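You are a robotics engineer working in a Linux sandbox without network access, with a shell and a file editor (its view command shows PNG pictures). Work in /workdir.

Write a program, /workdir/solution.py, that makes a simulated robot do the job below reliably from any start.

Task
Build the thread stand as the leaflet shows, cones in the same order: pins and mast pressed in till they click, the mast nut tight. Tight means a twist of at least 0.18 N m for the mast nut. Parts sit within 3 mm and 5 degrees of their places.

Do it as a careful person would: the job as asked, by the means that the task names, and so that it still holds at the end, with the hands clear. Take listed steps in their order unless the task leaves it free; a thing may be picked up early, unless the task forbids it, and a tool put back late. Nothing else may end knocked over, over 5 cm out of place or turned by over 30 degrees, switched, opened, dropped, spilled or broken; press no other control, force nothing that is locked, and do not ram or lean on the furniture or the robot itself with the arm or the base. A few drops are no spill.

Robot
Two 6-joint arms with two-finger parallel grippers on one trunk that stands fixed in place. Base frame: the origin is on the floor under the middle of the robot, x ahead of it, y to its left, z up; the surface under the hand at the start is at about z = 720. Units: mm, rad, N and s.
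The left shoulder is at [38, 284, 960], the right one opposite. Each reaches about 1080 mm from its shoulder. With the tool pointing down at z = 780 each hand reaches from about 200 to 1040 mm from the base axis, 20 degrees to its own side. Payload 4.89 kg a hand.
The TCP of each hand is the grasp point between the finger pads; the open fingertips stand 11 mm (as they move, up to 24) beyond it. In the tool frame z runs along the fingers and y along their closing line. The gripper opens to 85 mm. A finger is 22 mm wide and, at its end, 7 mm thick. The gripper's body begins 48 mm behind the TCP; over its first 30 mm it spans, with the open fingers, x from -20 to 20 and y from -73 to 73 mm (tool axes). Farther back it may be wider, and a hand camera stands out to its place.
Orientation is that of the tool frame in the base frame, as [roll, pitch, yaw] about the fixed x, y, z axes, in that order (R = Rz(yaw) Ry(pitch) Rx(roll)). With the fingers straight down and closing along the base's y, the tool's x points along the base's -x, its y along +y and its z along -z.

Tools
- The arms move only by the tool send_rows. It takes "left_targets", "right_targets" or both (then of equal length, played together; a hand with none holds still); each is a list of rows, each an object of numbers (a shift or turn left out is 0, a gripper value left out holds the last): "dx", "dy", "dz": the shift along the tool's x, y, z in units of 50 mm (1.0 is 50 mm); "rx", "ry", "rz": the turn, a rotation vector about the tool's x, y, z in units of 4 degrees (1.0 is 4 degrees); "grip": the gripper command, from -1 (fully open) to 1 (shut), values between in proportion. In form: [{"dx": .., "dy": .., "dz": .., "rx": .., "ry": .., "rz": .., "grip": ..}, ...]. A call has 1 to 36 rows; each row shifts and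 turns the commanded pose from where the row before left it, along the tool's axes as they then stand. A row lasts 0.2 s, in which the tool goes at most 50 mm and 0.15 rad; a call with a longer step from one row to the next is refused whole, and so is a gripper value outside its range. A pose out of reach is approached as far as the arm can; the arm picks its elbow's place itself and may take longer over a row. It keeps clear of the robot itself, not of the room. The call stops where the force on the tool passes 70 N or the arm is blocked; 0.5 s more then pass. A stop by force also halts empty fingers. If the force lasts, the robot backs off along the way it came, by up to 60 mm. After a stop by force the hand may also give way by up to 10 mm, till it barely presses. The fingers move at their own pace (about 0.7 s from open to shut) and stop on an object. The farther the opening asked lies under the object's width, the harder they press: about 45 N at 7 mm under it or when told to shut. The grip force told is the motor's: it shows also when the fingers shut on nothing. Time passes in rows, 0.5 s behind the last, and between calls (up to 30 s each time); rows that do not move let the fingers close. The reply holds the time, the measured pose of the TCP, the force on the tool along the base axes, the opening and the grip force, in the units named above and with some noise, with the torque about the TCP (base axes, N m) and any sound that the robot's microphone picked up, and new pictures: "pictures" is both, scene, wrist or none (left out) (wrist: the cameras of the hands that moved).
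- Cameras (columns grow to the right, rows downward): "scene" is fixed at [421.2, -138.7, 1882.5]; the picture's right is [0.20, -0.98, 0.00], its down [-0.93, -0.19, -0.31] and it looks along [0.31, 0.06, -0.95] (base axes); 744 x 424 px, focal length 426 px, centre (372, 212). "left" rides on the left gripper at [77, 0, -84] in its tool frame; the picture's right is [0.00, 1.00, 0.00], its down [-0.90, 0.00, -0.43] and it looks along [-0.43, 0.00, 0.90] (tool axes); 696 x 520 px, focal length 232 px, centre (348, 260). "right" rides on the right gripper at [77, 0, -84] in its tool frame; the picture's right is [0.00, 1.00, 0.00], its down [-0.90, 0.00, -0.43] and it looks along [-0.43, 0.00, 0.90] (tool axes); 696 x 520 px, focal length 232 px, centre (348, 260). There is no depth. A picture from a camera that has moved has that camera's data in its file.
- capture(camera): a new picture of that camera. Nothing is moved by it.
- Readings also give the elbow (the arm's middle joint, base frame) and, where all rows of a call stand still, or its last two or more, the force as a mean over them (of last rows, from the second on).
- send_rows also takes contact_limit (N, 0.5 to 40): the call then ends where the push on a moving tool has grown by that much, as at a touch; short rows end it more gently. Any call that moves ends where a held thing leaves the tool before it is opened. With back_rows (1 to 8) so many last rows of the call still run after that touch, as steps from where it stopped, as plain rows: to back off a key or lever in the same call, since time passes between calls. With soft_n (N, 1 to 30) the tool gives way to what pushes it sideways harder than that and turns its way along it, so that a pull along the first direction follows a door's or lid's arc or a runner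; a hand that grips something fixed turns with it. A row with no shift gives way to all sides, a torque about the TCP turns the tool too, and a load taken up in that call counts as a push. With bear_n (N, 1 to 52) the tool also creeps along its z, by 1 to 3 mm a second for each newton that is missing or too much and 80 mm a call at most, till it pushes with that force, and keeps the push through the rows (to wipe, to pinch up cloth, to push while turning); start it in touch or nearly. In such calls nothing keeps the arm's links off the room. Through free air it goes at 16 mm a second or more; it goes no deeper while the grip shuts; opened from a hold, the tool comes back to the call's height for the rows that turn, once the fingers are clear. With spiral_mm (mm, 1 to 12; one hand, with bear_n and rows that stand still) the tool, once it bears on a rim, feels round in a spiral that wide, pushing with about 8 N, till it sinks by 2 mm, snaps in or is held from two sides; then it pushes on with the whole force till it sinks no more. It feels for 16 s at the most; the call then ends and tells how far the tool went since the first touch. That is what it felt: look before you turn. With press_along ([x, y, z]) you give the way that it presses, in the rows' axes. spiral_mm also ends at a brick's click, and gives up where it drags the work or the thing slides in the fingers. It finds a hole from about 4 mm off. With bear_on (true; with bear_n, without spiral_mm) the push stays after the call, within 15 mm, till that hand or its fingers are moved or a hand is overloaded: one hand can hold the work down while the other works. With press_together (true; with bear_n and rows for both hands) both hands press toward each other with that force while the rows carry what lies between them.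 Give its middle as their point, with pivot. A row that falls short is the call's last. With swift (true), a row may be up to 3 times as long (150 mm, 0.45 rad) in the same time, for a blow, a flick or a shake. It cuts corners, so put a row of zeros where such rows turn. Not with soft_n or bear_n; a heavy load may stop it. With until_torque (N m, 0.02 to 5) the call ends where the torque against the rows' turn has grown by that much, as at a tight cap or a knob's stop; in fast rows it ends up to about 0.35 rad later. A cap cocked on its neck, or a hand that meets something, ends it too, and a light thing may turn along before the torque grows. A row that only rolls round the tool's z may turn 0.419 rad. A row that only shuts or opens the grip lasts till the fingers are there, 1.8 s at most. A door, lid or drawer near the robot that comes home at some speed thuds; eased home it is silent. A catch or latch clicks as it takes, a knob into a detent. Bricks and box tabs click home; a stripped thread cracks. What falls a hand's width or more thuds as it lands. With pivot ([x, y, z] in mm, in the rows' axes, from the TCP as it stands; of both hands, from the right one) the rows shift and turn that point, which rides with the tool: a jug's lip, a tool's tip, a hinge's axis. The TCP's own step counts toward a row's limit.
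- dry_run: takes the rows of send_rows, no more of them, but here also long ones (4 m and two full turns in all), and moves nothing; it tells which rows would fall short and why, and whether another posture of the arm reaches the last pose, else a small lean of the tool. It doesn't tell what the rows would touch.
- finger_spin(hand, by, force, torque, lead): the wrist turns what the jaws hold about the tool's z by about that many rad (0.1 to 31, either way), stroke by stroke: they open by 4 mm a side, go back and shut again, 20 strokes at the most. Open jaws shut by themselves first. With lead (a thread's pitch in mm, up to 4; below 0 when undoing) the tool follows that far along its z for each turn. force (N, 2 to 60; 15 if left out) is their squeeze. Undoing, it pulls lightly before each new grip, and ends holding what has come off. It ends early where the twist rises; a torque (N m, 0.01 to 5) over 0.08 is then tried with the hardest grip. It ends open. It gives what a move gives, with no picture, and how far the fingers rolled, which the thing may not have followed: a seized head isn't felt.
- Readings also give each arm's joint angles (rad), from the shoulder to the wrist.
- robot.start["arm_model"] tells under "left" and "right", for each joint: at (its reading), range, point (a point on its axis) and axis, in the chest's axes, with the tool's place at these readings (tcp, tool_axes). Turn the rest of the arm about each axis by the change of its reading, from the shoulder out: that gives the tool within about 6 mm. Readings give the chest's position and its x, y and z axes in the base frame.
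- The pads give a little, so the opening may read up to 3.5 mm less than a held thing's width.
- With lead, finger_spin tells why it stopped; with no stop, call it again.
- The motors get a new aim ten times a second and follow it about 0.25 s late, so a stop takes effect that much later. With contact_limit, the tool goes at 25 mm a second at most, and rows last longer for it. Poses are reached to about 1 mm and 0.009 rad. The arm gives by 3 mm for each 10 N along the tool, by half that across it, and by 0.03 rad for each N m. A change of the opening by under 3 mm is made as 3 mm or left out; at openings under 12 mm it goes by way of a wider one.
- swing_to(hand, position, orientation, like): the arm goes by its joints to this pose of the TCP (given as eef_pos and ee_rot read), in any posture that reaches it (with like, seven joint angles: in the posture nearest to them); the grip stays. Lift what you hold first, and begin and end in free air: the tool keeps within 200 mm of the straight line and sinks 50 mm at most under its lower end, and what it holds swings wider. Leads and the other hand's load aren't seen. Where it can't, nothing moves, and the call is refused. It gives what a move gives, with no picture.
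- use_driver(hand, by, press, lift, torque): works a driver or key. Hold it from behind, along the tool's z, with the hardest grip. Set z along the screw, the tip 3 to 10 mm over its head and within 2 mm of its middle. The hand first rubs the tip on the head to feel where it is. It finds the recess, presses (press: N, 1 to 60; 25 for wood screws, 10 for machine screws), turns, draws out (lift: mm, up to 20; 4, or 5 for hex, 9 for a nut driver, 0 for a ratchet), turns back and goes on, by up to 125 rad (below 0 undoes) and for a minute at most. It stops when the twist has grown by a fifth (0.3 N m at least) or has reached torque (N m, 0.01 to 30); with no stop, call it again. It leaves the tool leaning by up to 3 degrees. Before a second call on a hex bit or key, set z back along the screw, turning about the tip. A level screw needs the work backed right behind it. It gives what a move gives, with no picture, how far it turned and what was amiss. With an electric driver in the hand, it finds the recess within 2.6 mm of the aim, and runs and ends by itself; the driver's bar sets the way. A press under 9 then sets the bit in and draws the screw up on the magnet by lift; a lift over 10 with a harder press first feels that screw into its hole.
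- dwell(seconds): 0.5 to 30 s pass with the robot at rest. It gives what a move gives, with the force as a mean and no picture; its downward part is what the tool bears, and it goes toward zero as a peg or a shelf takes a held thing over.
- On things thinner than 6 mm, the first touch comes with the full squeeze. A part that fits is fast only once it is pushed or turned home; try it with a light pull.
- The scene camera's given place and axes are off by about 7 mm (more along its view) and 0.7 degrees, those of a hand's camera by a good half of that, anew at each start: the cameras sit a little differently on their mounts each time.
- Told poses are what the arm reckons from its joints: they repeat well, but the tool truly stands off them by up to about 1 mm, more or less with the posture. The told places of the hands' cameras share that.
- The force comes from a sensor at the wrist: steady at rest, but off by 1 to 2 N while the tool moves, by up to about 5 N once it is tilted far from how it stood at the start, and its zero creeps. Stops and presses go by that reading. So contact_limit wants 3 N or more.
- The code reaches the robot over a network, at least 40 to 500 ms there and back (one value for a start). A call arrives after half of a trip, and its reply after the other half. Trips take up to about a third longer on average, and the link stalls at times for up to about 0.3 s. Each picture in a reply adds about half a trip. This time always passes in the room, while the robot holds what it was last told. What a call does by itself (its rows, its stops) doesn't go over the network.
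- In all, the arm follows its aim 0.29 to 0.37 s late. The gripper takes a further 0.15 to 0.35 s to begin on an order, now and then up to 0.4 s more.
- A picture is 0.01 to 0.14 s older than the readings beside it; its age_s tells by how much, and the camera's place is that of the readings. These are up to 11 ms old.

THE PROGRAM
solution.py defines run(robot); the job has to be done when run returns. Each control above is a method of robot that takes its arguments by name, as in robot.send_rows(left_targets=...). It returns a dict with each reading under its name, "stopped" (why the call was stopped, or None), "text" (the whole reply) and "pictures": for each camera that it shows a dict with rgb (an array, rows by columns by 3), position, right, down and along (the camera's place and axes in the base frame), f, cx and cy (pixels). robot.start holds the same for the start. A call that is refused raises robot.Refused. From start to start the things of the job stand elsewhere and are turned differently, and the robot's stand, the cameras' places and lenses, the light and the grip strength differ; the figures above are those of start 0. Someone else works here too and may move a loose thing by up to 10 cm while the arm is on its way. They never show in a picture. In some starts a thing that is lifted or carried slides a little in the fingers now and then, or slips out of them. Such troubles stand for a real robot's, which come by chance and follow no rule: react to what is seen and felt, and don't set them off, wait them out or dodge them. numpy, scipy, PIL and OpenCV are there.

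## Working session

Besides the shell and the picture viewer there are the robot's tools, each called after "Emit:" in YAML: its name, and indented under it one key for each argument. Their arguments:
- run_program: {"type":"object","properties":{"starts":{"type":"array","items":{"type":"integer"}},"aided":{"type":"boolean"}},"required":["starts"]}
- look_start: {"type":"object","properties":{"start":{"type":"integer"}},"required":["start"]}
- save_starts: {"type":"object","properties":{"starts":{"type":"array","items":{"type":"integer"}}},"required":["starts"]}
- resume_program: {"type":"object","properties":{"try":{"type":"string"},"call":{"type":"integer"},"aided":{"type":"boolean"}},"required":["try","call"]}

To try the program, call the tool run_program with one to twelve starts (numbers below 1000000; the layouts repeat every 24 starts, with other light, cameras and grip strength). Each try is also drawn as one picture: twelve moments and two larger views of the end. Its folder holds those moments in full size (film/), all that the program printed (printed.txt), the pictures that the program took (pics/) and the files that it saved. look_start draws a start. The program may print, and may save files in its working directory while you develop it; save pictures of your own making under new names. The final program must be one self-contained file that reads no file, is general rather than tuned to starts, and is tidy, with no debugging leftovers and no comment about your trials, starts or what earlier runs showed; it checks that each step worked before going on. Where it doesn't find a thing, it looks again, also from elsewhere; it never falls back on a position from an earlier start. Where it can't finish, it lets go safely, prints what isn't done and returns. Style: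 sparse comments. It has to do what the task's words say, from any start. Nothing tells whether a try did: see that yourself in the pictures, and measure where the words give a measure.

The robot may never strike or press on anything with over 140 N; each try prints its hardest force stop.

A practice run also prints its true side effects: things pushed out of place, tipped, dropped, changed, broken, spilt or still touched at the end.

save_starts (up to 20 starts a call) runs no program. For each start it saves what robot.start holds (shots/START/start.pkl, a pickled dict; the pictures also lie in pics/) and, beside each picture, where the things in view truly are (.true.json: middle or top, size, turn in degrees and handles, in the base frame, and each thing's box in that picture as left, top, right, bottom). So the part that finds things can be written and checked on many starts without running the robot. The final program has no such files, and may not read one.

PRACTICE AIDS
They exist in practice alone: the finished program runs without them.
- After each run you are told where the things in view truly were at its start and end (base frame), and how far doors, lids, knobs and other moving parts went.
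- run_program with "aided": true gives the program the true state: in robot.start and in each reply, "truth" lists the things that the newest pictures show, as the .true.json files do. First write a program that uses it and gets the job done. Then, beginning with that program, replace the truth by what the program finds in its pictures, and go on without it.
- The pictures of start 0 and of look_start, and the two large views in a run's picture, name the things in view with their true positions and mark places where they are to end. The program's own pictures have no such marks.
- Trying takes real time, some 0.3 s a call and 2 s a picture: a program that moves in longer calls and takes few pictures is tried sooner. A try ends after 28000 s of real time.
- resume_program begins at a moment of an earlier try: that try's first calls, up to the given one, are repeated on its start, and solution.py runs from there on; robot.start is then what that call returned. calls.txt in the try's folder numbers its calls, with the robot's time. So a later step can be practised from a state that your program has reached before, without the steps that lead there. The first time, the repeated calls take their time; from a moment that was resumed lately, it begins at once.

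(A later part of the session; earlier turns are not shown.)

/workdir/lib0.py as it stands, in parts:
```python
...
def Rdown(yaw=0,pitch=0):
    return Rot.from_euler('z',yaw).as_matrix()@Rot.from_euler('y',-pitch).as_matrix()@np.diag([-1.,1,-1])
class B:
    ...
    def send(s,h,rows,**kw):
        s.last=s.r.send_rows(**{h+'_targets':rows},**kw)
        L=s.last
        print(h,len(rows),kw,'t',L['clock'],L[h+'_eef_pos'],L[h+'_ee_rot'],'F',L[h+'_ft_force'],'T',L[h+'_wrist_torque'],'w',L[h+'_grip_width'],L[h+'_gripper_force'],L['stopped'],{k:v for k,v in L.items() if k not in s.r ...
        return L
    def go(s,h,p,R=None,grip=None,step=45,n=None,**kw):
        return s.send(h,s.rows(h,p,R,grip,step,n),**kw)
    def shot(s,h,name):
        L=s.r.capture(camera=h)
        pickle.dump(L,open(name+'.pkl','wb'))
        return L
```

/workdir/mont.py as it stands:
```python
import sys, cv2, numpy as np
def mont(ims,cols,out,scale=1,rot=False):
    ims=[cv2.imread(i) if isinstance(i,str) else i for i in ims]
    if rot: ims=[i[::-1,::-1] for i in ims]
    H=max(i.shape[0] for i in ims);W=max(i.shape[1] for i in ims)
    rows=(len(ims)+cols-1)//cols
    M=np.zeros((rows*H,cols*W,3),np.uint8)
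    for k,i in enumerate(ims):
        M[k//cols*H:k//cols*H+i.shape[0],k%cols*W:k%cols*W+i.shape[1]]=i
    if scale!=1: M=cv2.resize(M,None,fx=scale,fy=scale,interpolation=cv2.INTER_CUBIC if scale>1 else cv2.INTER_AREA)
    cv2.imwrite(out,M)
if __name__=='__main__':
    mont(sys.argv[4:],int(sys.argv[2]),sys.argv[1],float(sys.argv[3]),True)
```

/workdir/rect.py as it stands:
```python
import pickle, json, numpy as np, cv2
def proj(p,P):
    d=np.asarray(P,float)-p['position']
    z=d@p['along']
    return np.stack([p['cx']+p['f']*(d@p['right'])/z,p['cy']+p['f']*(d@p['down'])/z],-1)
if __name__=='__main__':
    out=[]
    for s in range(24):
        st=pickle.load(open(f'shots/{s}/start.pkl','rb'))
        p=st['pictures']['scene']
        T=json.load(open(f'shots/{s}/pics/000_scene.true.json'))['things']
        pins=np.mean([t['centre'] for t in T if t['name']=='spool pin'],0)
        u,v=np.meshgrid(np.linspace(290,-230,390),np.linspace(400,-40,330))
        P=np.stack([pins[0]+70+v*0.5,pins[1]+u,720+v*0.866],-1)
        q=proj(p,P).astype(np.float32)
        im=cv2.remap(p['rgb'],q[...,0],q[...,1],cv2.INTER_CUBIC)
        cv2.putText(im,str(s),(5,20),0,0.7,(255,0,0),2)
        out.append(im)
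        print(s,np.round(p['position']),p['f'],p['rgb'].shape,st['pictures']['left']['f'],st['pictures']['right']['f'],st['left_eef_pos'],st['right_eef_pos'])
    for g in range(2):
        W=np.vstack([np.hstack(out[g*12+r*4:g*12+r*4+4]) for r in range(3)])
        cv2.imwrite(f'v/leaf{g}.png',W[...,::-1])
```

View /workdir/v/a.png

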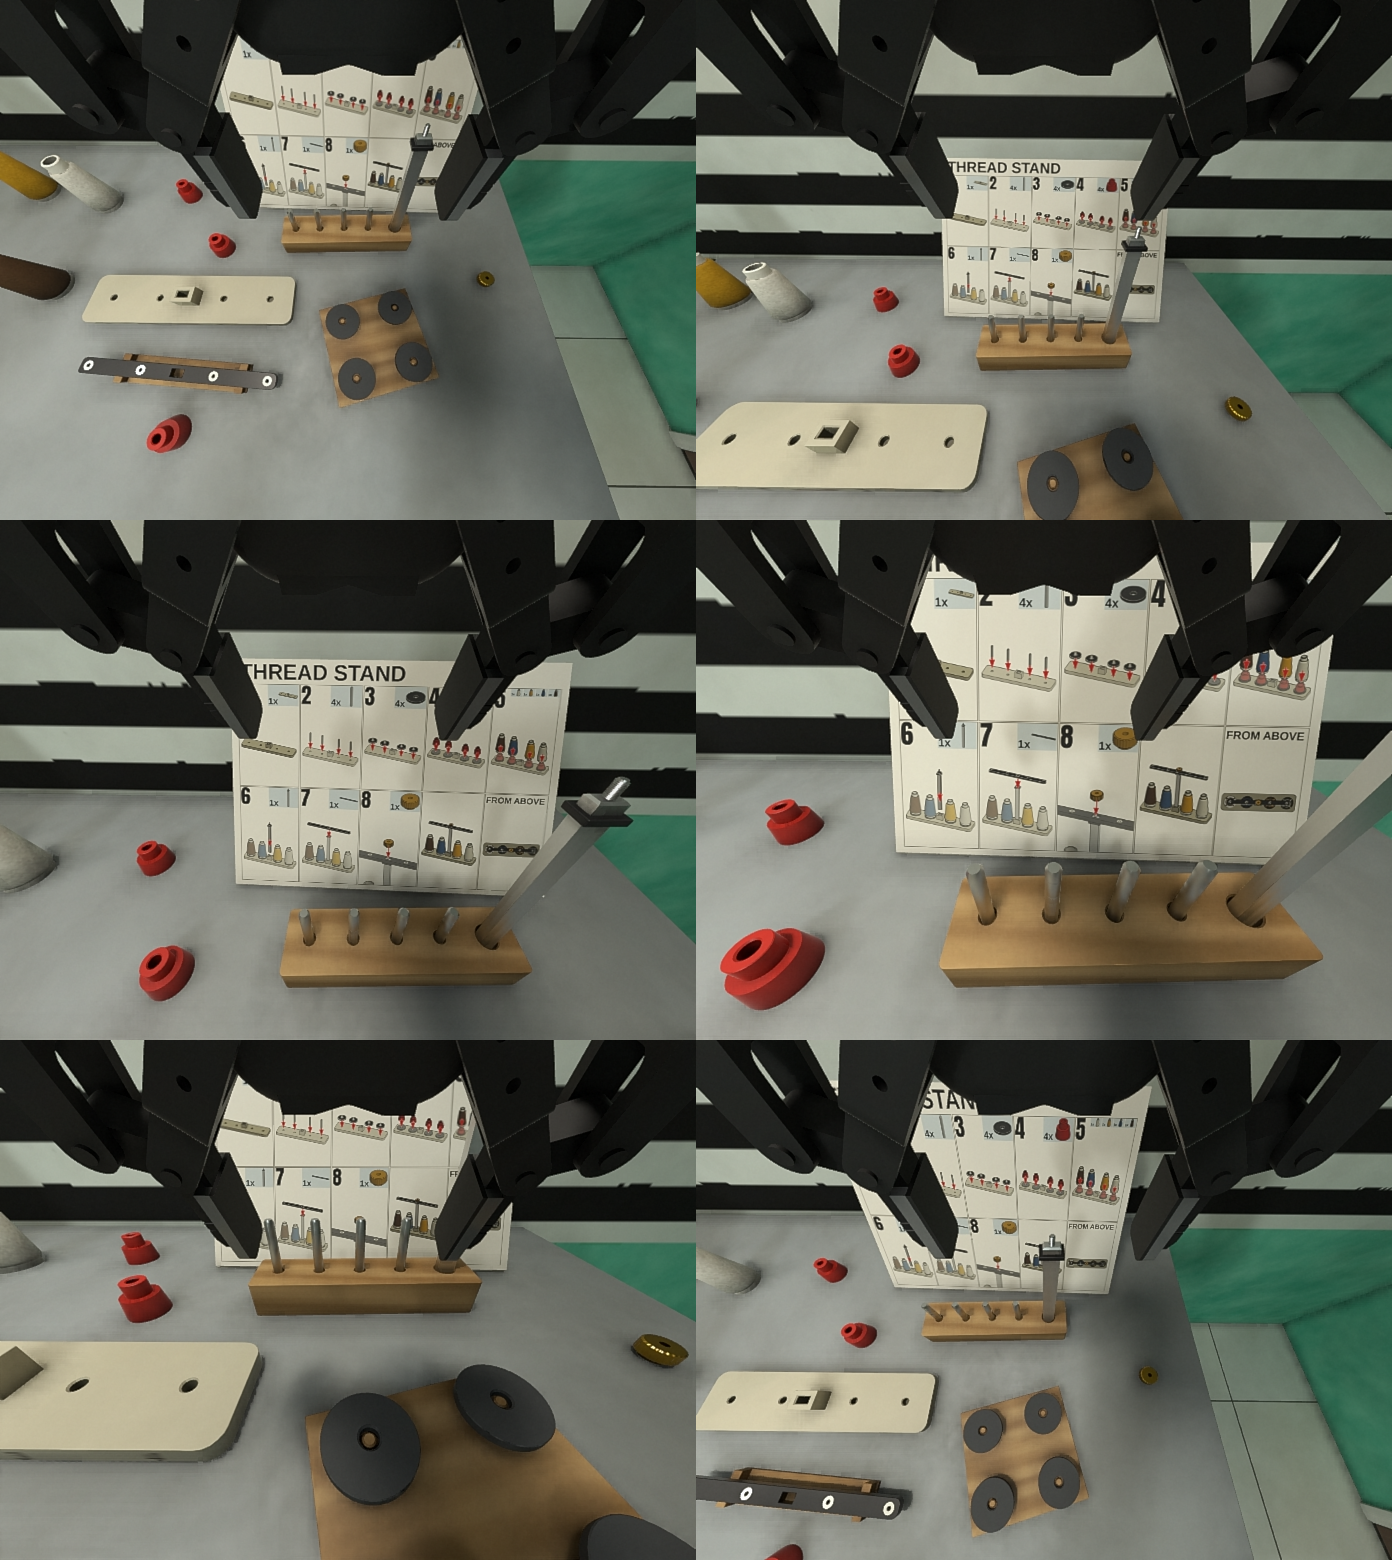

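View /workdir/v/b.png

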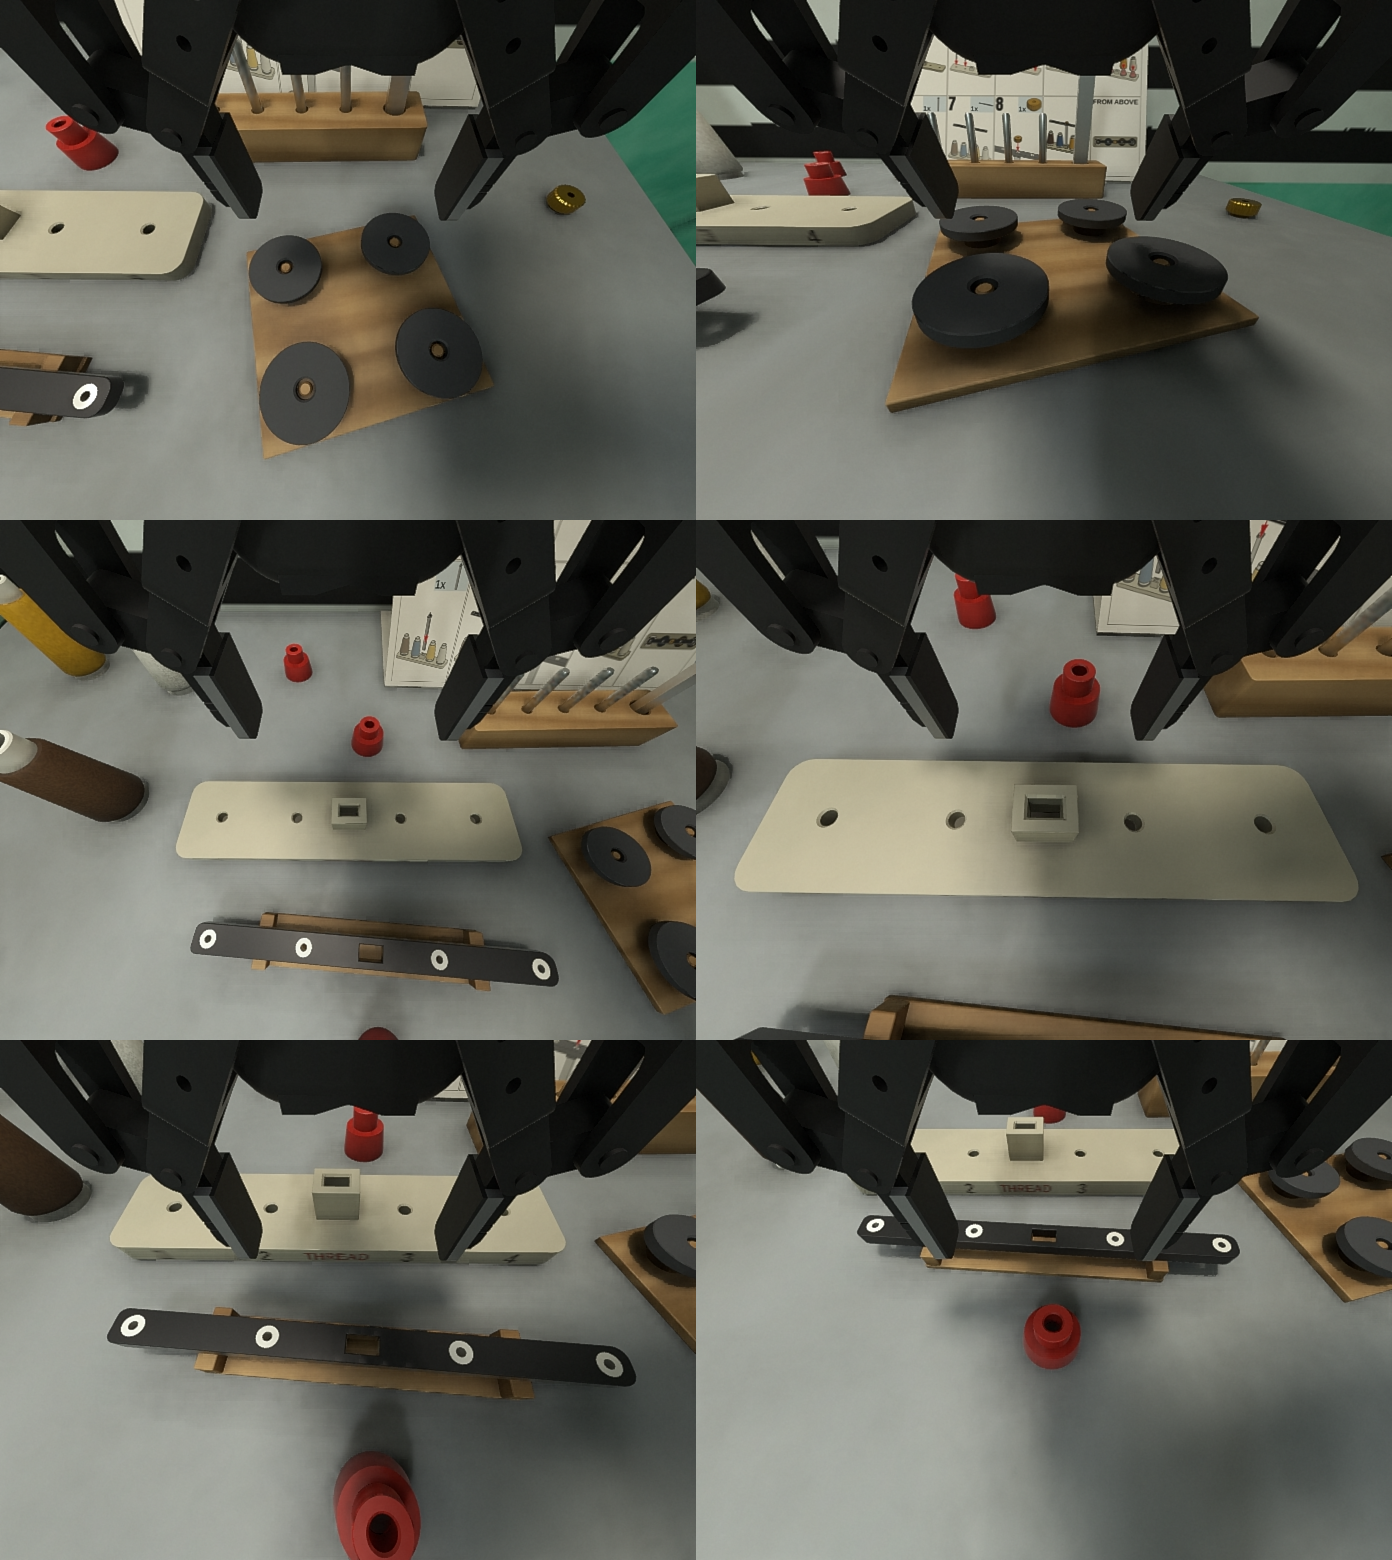

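```bash
cd /workdir; python3 -c "
import cv2
from mont import mont
P='runs/004_start0/pics/'
a=cv2.imread(P+'010_right.png')[::-1,::-1]
cv2.imwrite('v/a.png',cv2.resize(a[40:420,170:660],None,fx=3,fy=3,interpolation=cv2.INTER_CUBIC))
b=cv2.imread(P+'008_right.png')[::-1,::-1]
c=cv2.imread(P+'015_right.png')[::-1,::-1]
d=cv2.imread(P+'035_left.png')[::-1,::-1]
e=cv2.imread(P+'038_left.png')[::-1,::-1]
z=lambda i,s:cv2.resize(i,None,fx=s,fy=s,interpolation=cv2.INTER_CUBIC)
mont([z(b[240:344,530:669],5),z(c[180:284,290:429],5),d,e],2,'v/b.png')
"
```

```text
(no output)
```

View /workdir/v/a.png

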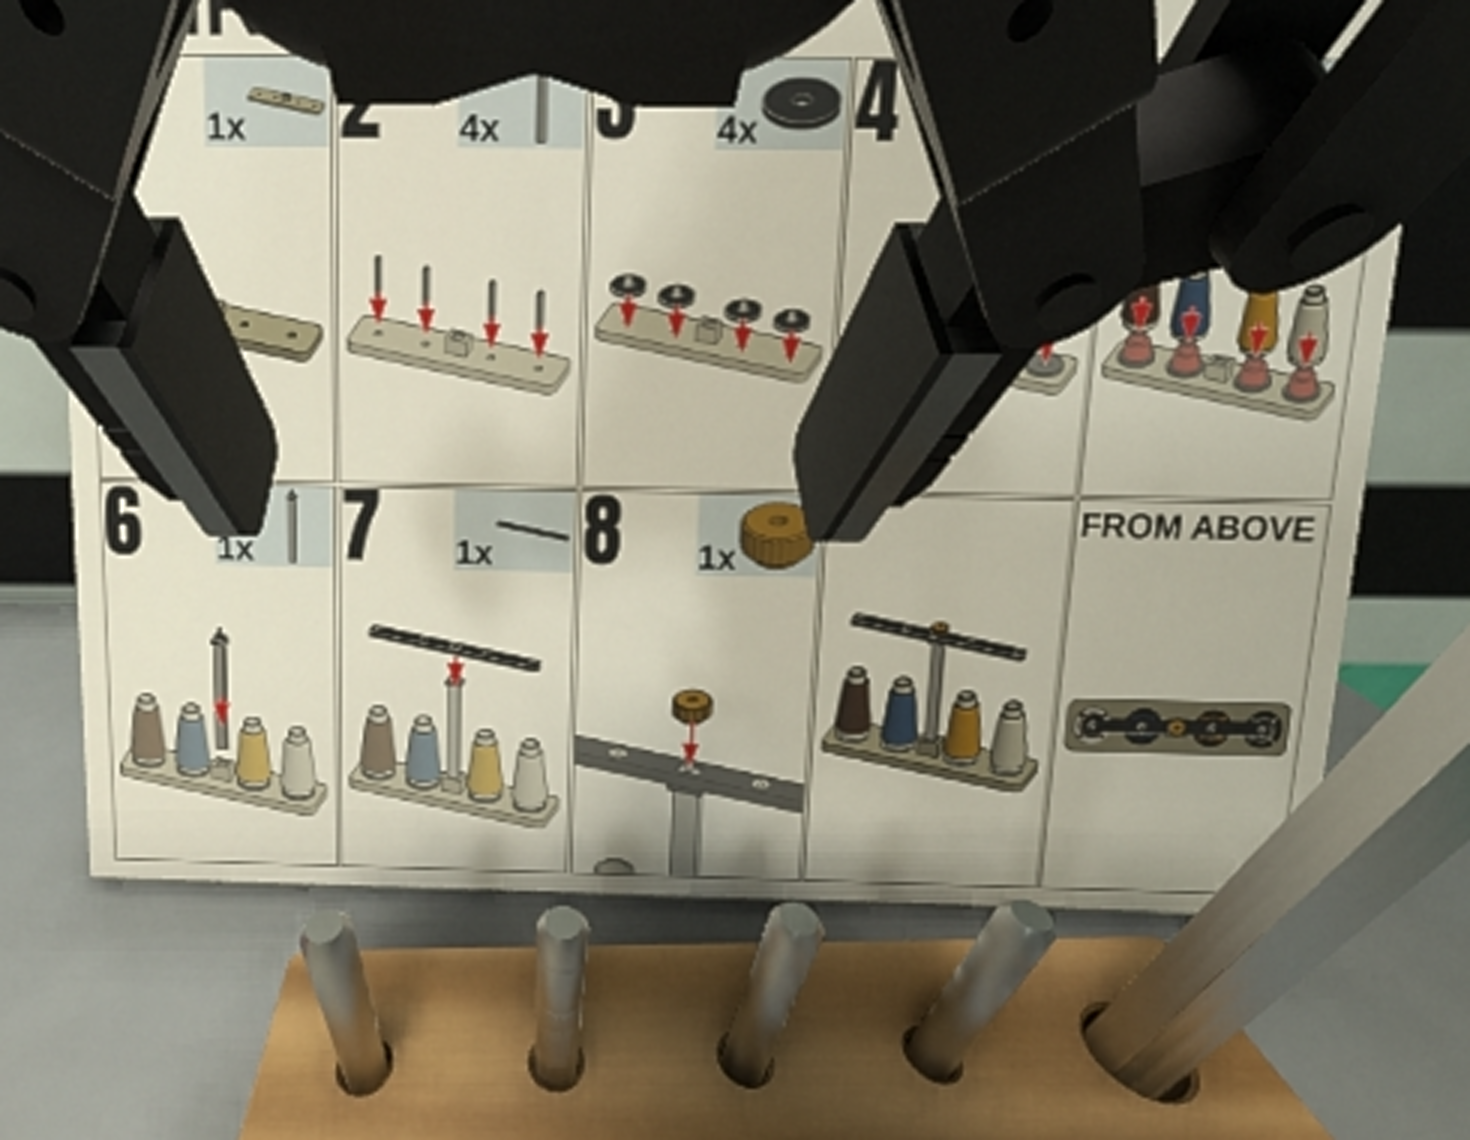

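View /workdir/v/b.png

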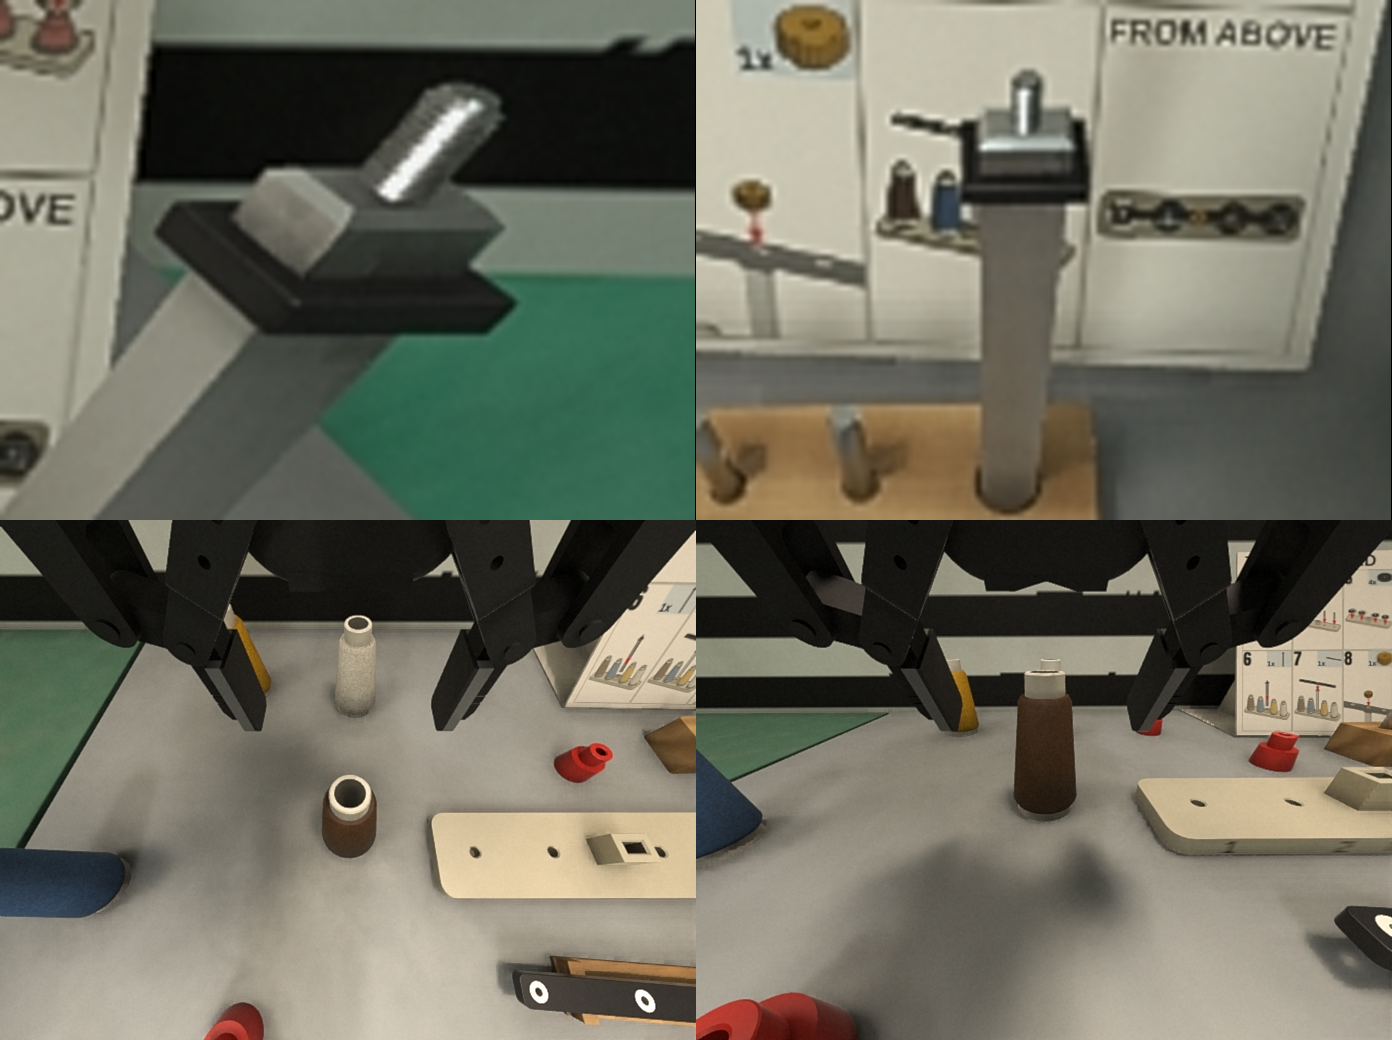

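```bash
cd /workdir
python3 - <<'E'
import json,pickle,numpy as np,cv2
from rect import proj
ims=[]
for s in range(24):
    T=json.load(open(f'shots/{s}/pics/000_scene.true.json'))['things']
    o=[]
    for t in T:
        c=np.array(t['centre'])
        dl=np.hypot(c[0]-60,c[1]-420);dr=np.hypot(c[0]-60,c[1]+420)
        if 'cone' in t['name'] and dl>915: o.append(f"{t['name'].split()[0]}({c[0]:.0f},{c[1]:.0f}) L{dl:.0f} R{dr:.0f}")
        if 'pin' in t['name'] and dr>900: o.append(f"pin R{dr:.0f}")
    print(s,o)
    st=pickle.load(open(f'shots/{s}/start.pkl','rb'))
    p=st['pictures']['scene']
    Y,X=np.meshgrid(np.arange(700,-760,-3.),np.arange(1200,380,-3.))
    q=proj(p,np.stack([X,Y,0*X+735],-1)).astype(np.float32)
    im=cv2.remap(p['rgb'],q[...,0],q[...,1],cv2.INTER_CUBIC)
    for sy in (420,-420):
        for r in (925,1020):
            cv2.circle(im,(int((700-sy)/3),int((1200-60)/3)),int(r/3),(255,255,0) if sy>0 else (0,255,255),1)
    cv2.putText(im,str(s),(5,20),0,0.7,(255,0,0),2)
    ims.append(im[...,::-1])
from mont import mont
mont(ims[:12],3,'v/a.png');mont(ims[12:],3,'v/b.png')
E
```

```text
0 ['cone(1036,-1) L1063 R1062', 'yellow(1042,328) L986 R1234', 'cone(904,-104) L993 R901', 'white(1012,174) L983 R1122']
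1 ['cone(856,-80) L940 R866', 'brown(993,23) L1014 R1033', 'white(1027,200) L992 R1149']
2 ['brown(1033,125) L1017 R1115', 'yellow(1063,410) L1003 R1302', 'white(992,250) L947 R1148']
3 ['brown(994,20) L1016 R1032', 'white(986,268) L938 R1154']
4 ['blue(957,204) L923 R1093', 'cone(945,123) L934 R1038', 'yellow(978,449) L918 R1264', 'cone(1064,284) L1013 R1226']
5 ['brown(985,165) L960 R1094', 'cone(929,64) L939 R995']
6 ['yellow(1000,485) L942 R1305', 'white(939,60) L950 R1002']
7 ['brown(1004,247) L960 R1156', 'cone(947,63) L956 R1010']
8 ['cone(1020,115) L1007 R1099', 'brown(888,-34) L944 R914']
9 ['brown(971,130) L956 R1064', 'cone(1046,477) L988 R1333', 'yellow(1069,164) L1041 R1166']
10 ['blue(879,-127) L985 R870', 'cone(950,42) L967 R1003']
11 ['brown(1074,331) L1018 R1262', 'yellow(1019,478) L961 R1314', 'white(953,155) L931 R1062']
12 ['blue(924,50) L940 R984', 'cone(862,-104) L958 R862']
13 ['brown(951,159) L928 R1063', 'blue(1070,-42) L1111 R1078', 'cone(932,-173) L1055 R906', 'yellow(980,356) L922 R1204', 'white(945,23) L970 R990']
14 ['cone(1049,130) L1031 R1132', 'cone(1040,43) L1050 R1084', 'cone(994,343) L937 R1206', 'pin R906']
15 ['cone(1031,92) L1025 R1098']
16 ['brown(979,471) L920 R1280', 'yellow(1074,274) L1024 R1229', 'cone(980,-59) L1037 R988']
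17 ['blue(958,-29) L1004 R979', 'cone(1009,304) L956 R1194']
18 ['brown(1009,168) L982 R1116', 'cone(947,43) L964 R1001', 'yellow(1064,429) L1004 R1315', 'cone(976,319) L922 R1177', 'pin R910', 'pin R900']
19 ['cone(951,-76) L1020 R955', 'brown(1067,115) L1052 R1140', 'white(970,34) L988 R1017']
20 ['yellow(1012,254) L966 R1166']
21 ['brown(994,101) L987 R1069', 'yellow(1055,277) L1005 R1215']
22 ['brown(999,390) L939 R1240', 'blue(969,151) L948 R1073']
23 ['brown(969,274) L921 R1144', 'cone(1041,75) L1040 R1099', 'pin R929', 'pin R921', 'pin R916']
```

View /workdir/v/a.png

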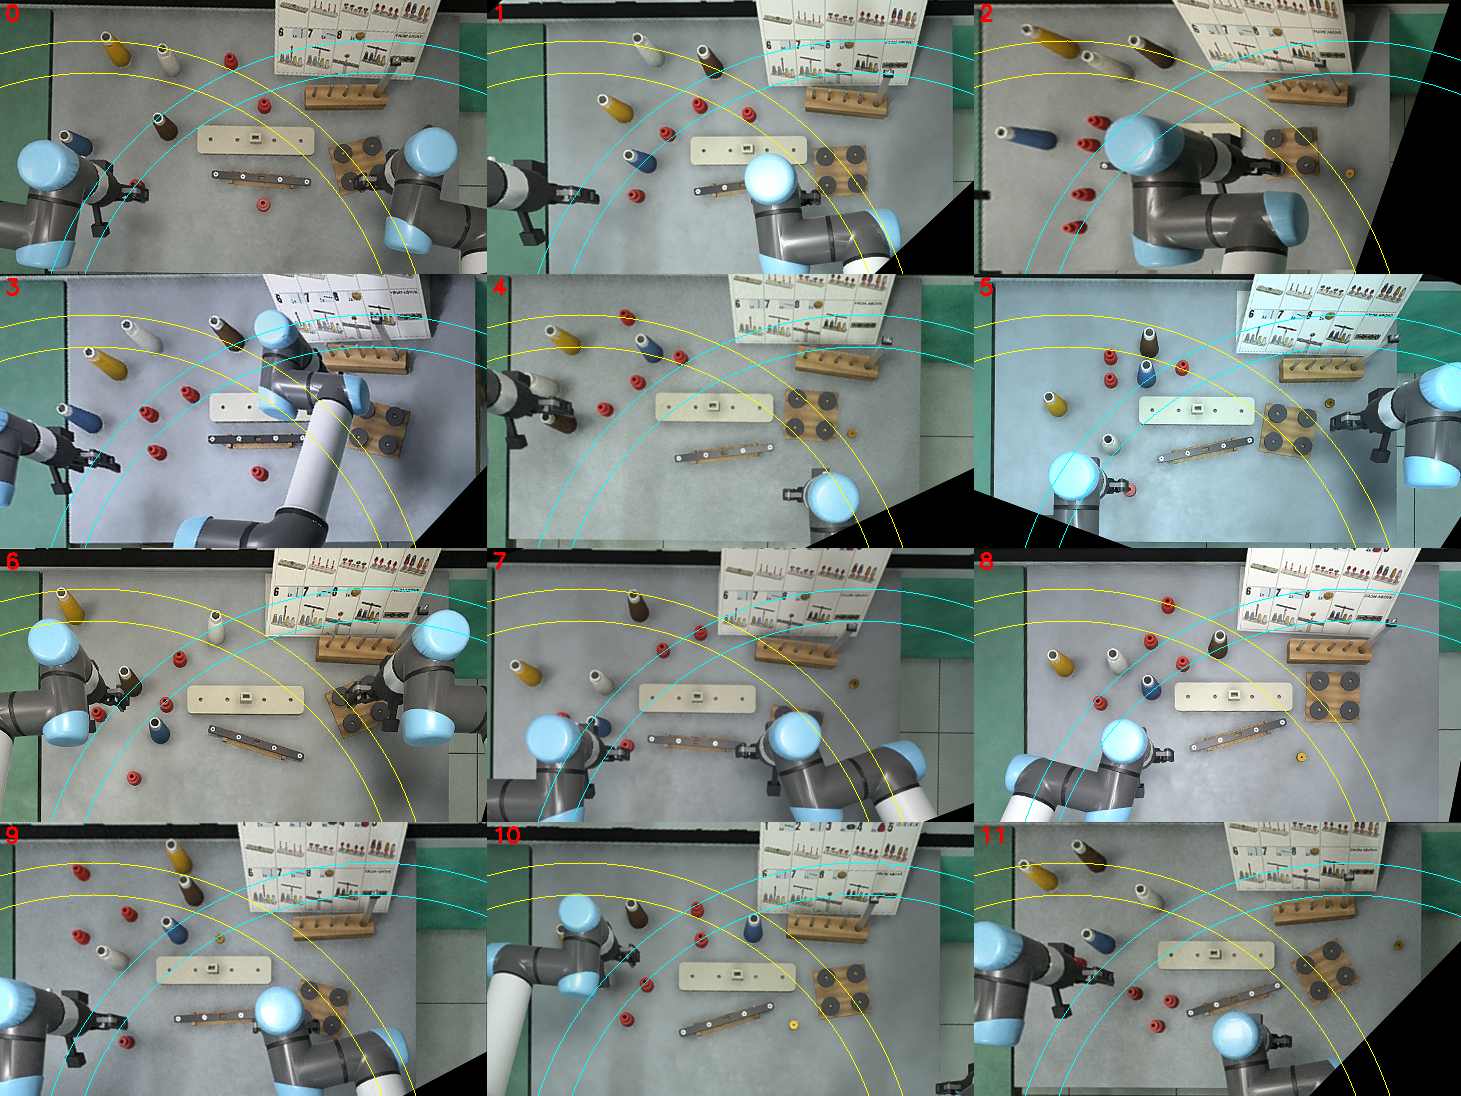

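View /workdir/v/b.png

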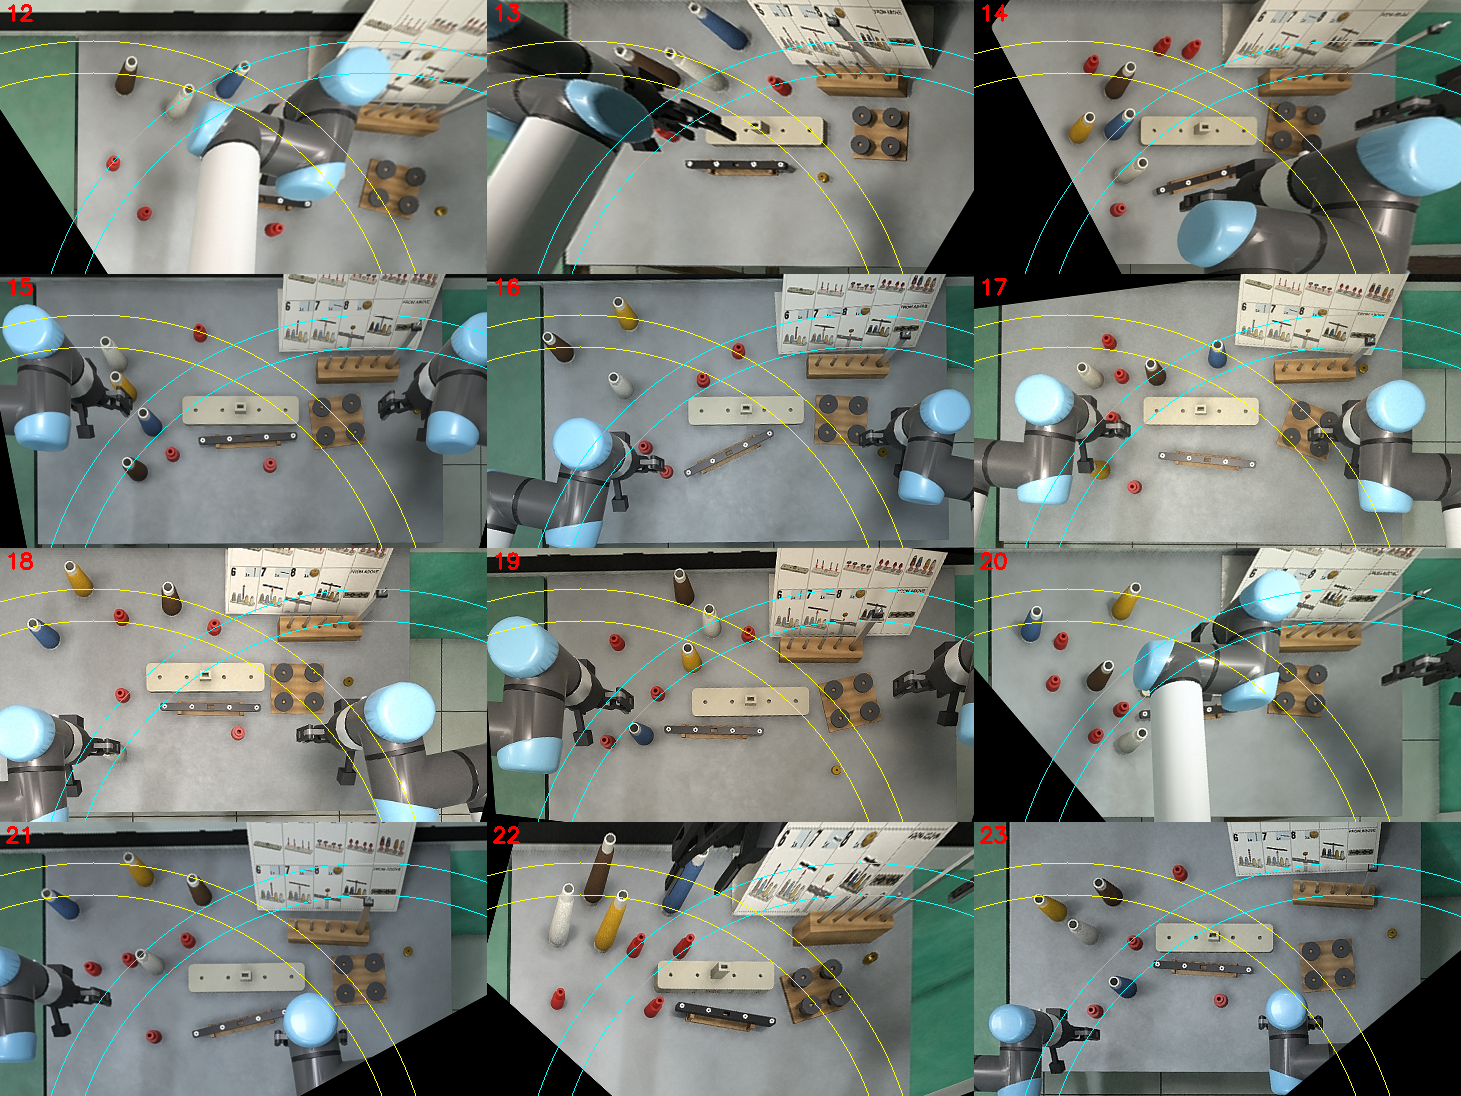

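```bash
cd /workdir; cat > solution.py <<'E'
import sys, os
sys.path.insert(0,'/workdir')
from lib0 import *
def run(robot):
    b=B(robot); h='right'
    Z=[{}]
    def still(n=2):
        b.send(h,[{'dx':0.0}]*n)
    def view(name,p,yaw=0,pitch=0,grip=None):
        b.go(h,p,Rdown(yaw,pitch),grip); still(); b.shot(h,name)
    b.go('left',[500,450,1050],Rdown())
    b.go(h,[750,-100,900],Rdown()); still(); still()
    b.send(h,[{'dx':0.01}]);still(); b.send(h,[{'dx':0.01}]);still(); b.send(h,[{'dy':0.004}]);still(); b.send(h,[{'dy':0.004}]);still();b.send(h,[{'dz':0.01}]);still();b.send(h,[{'rx':0.05}]);still()
    b.send(h,[{'dx':1.0}]*2);b.send(h,[{'dx':-1.0}]*2);b.send(h,[{'dy':1.0}]*2);b.send(h,[{'dy':-1.0}]*2);still()
    view('c0',[770,-90,860])
    view('c1',[740,-90,860],0.9)
    view('c2',[740,-90,860],-0.9)
    view('c3',[720,-90,880],-1.9)
    view('c4',[700,-90,900],-2.8)
    view('c5',[720,-90,880],-1.5,0.3)
    view('c6',[700,-90,830],0,0.5)
    view('c7',[800,-90,850],0,-0.4)
    view('c8',[720,-90,880],1.9)
    view('c9',[800,-80,800],0)
    view('c10',[700,-98,790],0)
    view('r0',[850,-320,880],0)
    view('r1',[920,-290,860],0)
    view('r2',[880,-290,850],0,0.4)
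    view('r3',[850,-290,1060],0,0.4)
    view('r4',[900,-430,1000],0,0.7)
    view('r5',[880,-400,980],-0.6,1.0)
    view('r6',[860,-460,1000],0.6,0.8)
    view('r7',[820,-460,900],0.0,0.3)
    view('n0',[840,-580,830],0.0,0.0)
    view('n1',[820,-580,780],0.0,0.0)
    view('p0',[680,-364,830],0.0,0.0)
    view('p1',[680,-364,780],0.0,0.0)
    b.go(h,[550,-364,900],Rdown())
    for g in (-0.5,0,0.4,0.7,1.0):
        b.send(h,[{'grip':g}]); still(); b.shot(h,f'g{g}')
    b.send(h,[{'grip':-1}])
    b.go(h,[500,-450,1050],Rdown())
    h='left'
    view('l0',[770,-30,900])
    view('l1',[740,-60,900],-0.9)
    view('l2',[720,-60,900],-1.9)
    view('l3',[720,-60,900],0.9)
    view('l4',[700,-60,880],-0.3,0.5)
    view('l5',[821,183,900],0,0)
    view('l6',[655,275,830],0,0)
    view('l7',[655,275,790],0,0)
    view('l8',[600,275,830],0,0.7)
    view('l9',[720,183,870],0,0.9)
    b.go(h,[600,200,1000],Rdown(0,0.9))
    view('l10',[600,0,1100],-1.5,1.2)
E
```

```text
(no output)
```

Emit:
run_program:
  starts: [0]

```text
start 0: the program ran to its end; ended at 201 s after 142 calls; force stops 0; side effects: none; picture: runs/005_start0/film.png
truly, at the start (base frame, mm): felt pad middle [677.0, -364.0, 741.0], turned 15.0 degrees; cone holder middle [655.0, 275.0, 740.0], turned -60.0 degrees; brown thread cone middle [821.0, 183.0, 778.0], turned -34.0 degrees; felt pad middle [701.0, -450.0, 741.0], turned 15.0 degrees; cone holder middle [605.0, -104.0, 740.0], turned 53.0 degrees; blue thread cone middle [769.0, 436.0, 778.0], turned -121.0 degrees; felt pad middle [760.0, -341.0, 741.0], turned 15.0 degrees; cone holder middle [1036.0, -1.0, 740.0], turned -32.0 degrees; yellow thread cone middle [1042.0, 328.0, 778.0], turned -151.0 degrees;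 felt pad middle [783.0, -428.0, 741.0], turned 15.0 degrees; cone holder middle [904.0, -104.0, 740.0], turned 177.0 degrees; white thread cone middle [1012.0, 174.0, 778.0], turned 77.0 degrees; thread guide middle [681.0, -98.0, 743.0], turned -94.0 degrees; spool pin middle [926.0, -250.0, 771.0], turned 2.0 degrees; spool pin middle [927.0, -295.0, 771.0], turned 2.0 degrees; spool pin middle [928.0, -340.0, 771.0], turned 2.0 degrees
truly, at the end (base frame, mm): felt pad middle [677.0, -364.0, 741.0], turned 15.0 degrees; brown thread cone middle [821.0, 183.0, 778.0], turned -34.0 degrees; felt pad middle [701.0, -450.0, 741.0], turned 15.0 degrees; cone holder middle [605.0, -104.0, 740.0], turned 53.0 degrees; blue thread cone middle [769.0, 436.0, 778.0], turned -121.0 degrees; felt pad middle [760.0, -341.0, 741.0], turned 15.0 degrees; cone holder middle [1036.0, -1.0, 740.0], turned -32.0 degrees; yellow thread cone middle [1042.0, 328.0, 778.0], turned -151.0 degrees; felt pad middle [783.0, -428.0, 741.0], turned 15.0 degrees; cone holder middle [904.0, -104.0, 740.0], turned 177.0 degrees; white thread cone middle [1012.0, 174.0, 778.0], turned 77.0 degrees; thread guide middle [681.0, -98.0, 743.0], turned -94.0 degrees; spool pin middle [926.0, -250.0, 771.0], turned 2.0 degrees; spool pin middle [927.0, -295.0, 771.0], turned 2.0 degrees; spool pin middle [928.0, -340.0, 771.0], turned 2.0 degrees; spool pin middle [930.0, -385.0, 771.0], turned 2.0 degrees
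tool's z of": [3.142, -2.793]}
left 5 {} t 181.6 [655.6, 276.0, 831.1] [3.14, -0.002, 3.137] F [0.0, -1.0, 0.2] T [0.15, 0.0, 0.01] w 85.1 0.0 None {"left joints allow a turn about the tool's z of": [2.967, -2.967]}
left 2 {} t 183.0 [655.9, 275.7, 831.0] [3.138, -0.003, 3.137] F [0.3, -1.0, 0.1] T [0.14, 0.03, 0.01] w 85.1 0.0 None {'left_mean force': [0.22, -0.87, 0.06], 'right_mean force': [0.29, -0.23, -0.21], "left joints allow a turn about the tool's z of": [2.967, -2.967]}
left 1 {} t 184.5 [654.4, 275.2, 790.1] [-3.136, -0.002, -3.138] F [-0.2, -0.3, 0.1] T [0.04, -0.03, 0.01] w 85.1 0.1 None {"left joints allow a turn about the tool's z of": [2.967, -2.967]}
left 2 {} t 185.8 [654.4, 275.3, 790.4] [-3.136, -0.002, -3.138] F [-0.3, -0.2, 0.0] T [0.04, -0.04, 0.01] w 85.1 0.0 None {'left_mean force': [-0.24, -0.24, 0.12], 'right_mean force': [0.36, -0.11, -0.06], "left joints allow a turn about the tool's z of": [2.967, -2.967]}
left 6 {} t 188.4 [600.4, 274.5, 830.1] [3.137, 0.702, 3.138] F [0.9, -1.3, -2.5] T [0.14, -0.13, 0.14] w 85.1 0.0 None {"left joints allow a turn about the tool's z of": [2.967, -2.967]}
left 2 {} t 189.7 [600.5, 274.4, 829.6] [3.136, 0.7, 3.138] F [0.9, -1.4, -2.8] T [0.14, -0.17, 0.14] w 85.1 0.1 None {'left_mean force': [0.94, -1.35, -2.69], 'right_mean force': [0.28, -0.31, 0.16], "left joints allow a turn about the tool's z of": [2.967, -2.967]}
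left 4 {} t 192.0 [719.6, 182.4, 870.7] [-3.14, 0.902, 3.14] F [1.3, -1.1, -2.9] T [0.08, -0.22, 0.15] w 85.1 0.0 None {"left joints allow a turn about the tool's z of": [3.142, -2.793]}
left 2 {} t 193.4 [719.6, 182.5, 870.7] [-3.14, 0.902, 3.138] F [1.3, -1.2, -2.7] T [0.09, -0.21, 0.15] w 85.1 0.0 None {'left_mean force': [1.2, -1.3, -2.74], 'right_mean force': [0.36, -0.44, -0.11], "left joints allow a turn about the tool's z of": [3.142, -2.793]}
left 4 {} t 195.5 [599.5, 200.0, 999.2] [3.135, 0.9, 3.138] F [1.5, -2.2, -2.9] T [0.19, -0.2, 0.29] w 85.1 0.1 None {"left joints allow a turn about the tool's z of": [3.142, -2.793]}
left 11 {} t 198.8 [600.7, -0.1, 1100.9] [-3.135, 1.204, 1.648] F [2.7, 1.3, 2.3] T [0.16, 0.09, -0.36] w 85.1 0.0 None {"left joints allow a turn about the tool's z of": [1.92, -4.014]}
left 2 {} t 200.1 [600.9, 0.3, 1101.0] [-3.136, 1.204, 1.648] F [2.6, 1.4, 2.2] T [0.14, 0.08, -0.33] w 85.1 0.1 None {'left_mean force': [2.65, 1.31, 2.29], 'right_mean force': [0.63, -0.26, -0.21], "left joints allow a turn about the tool's z of": [1.92, -4.014]}
```

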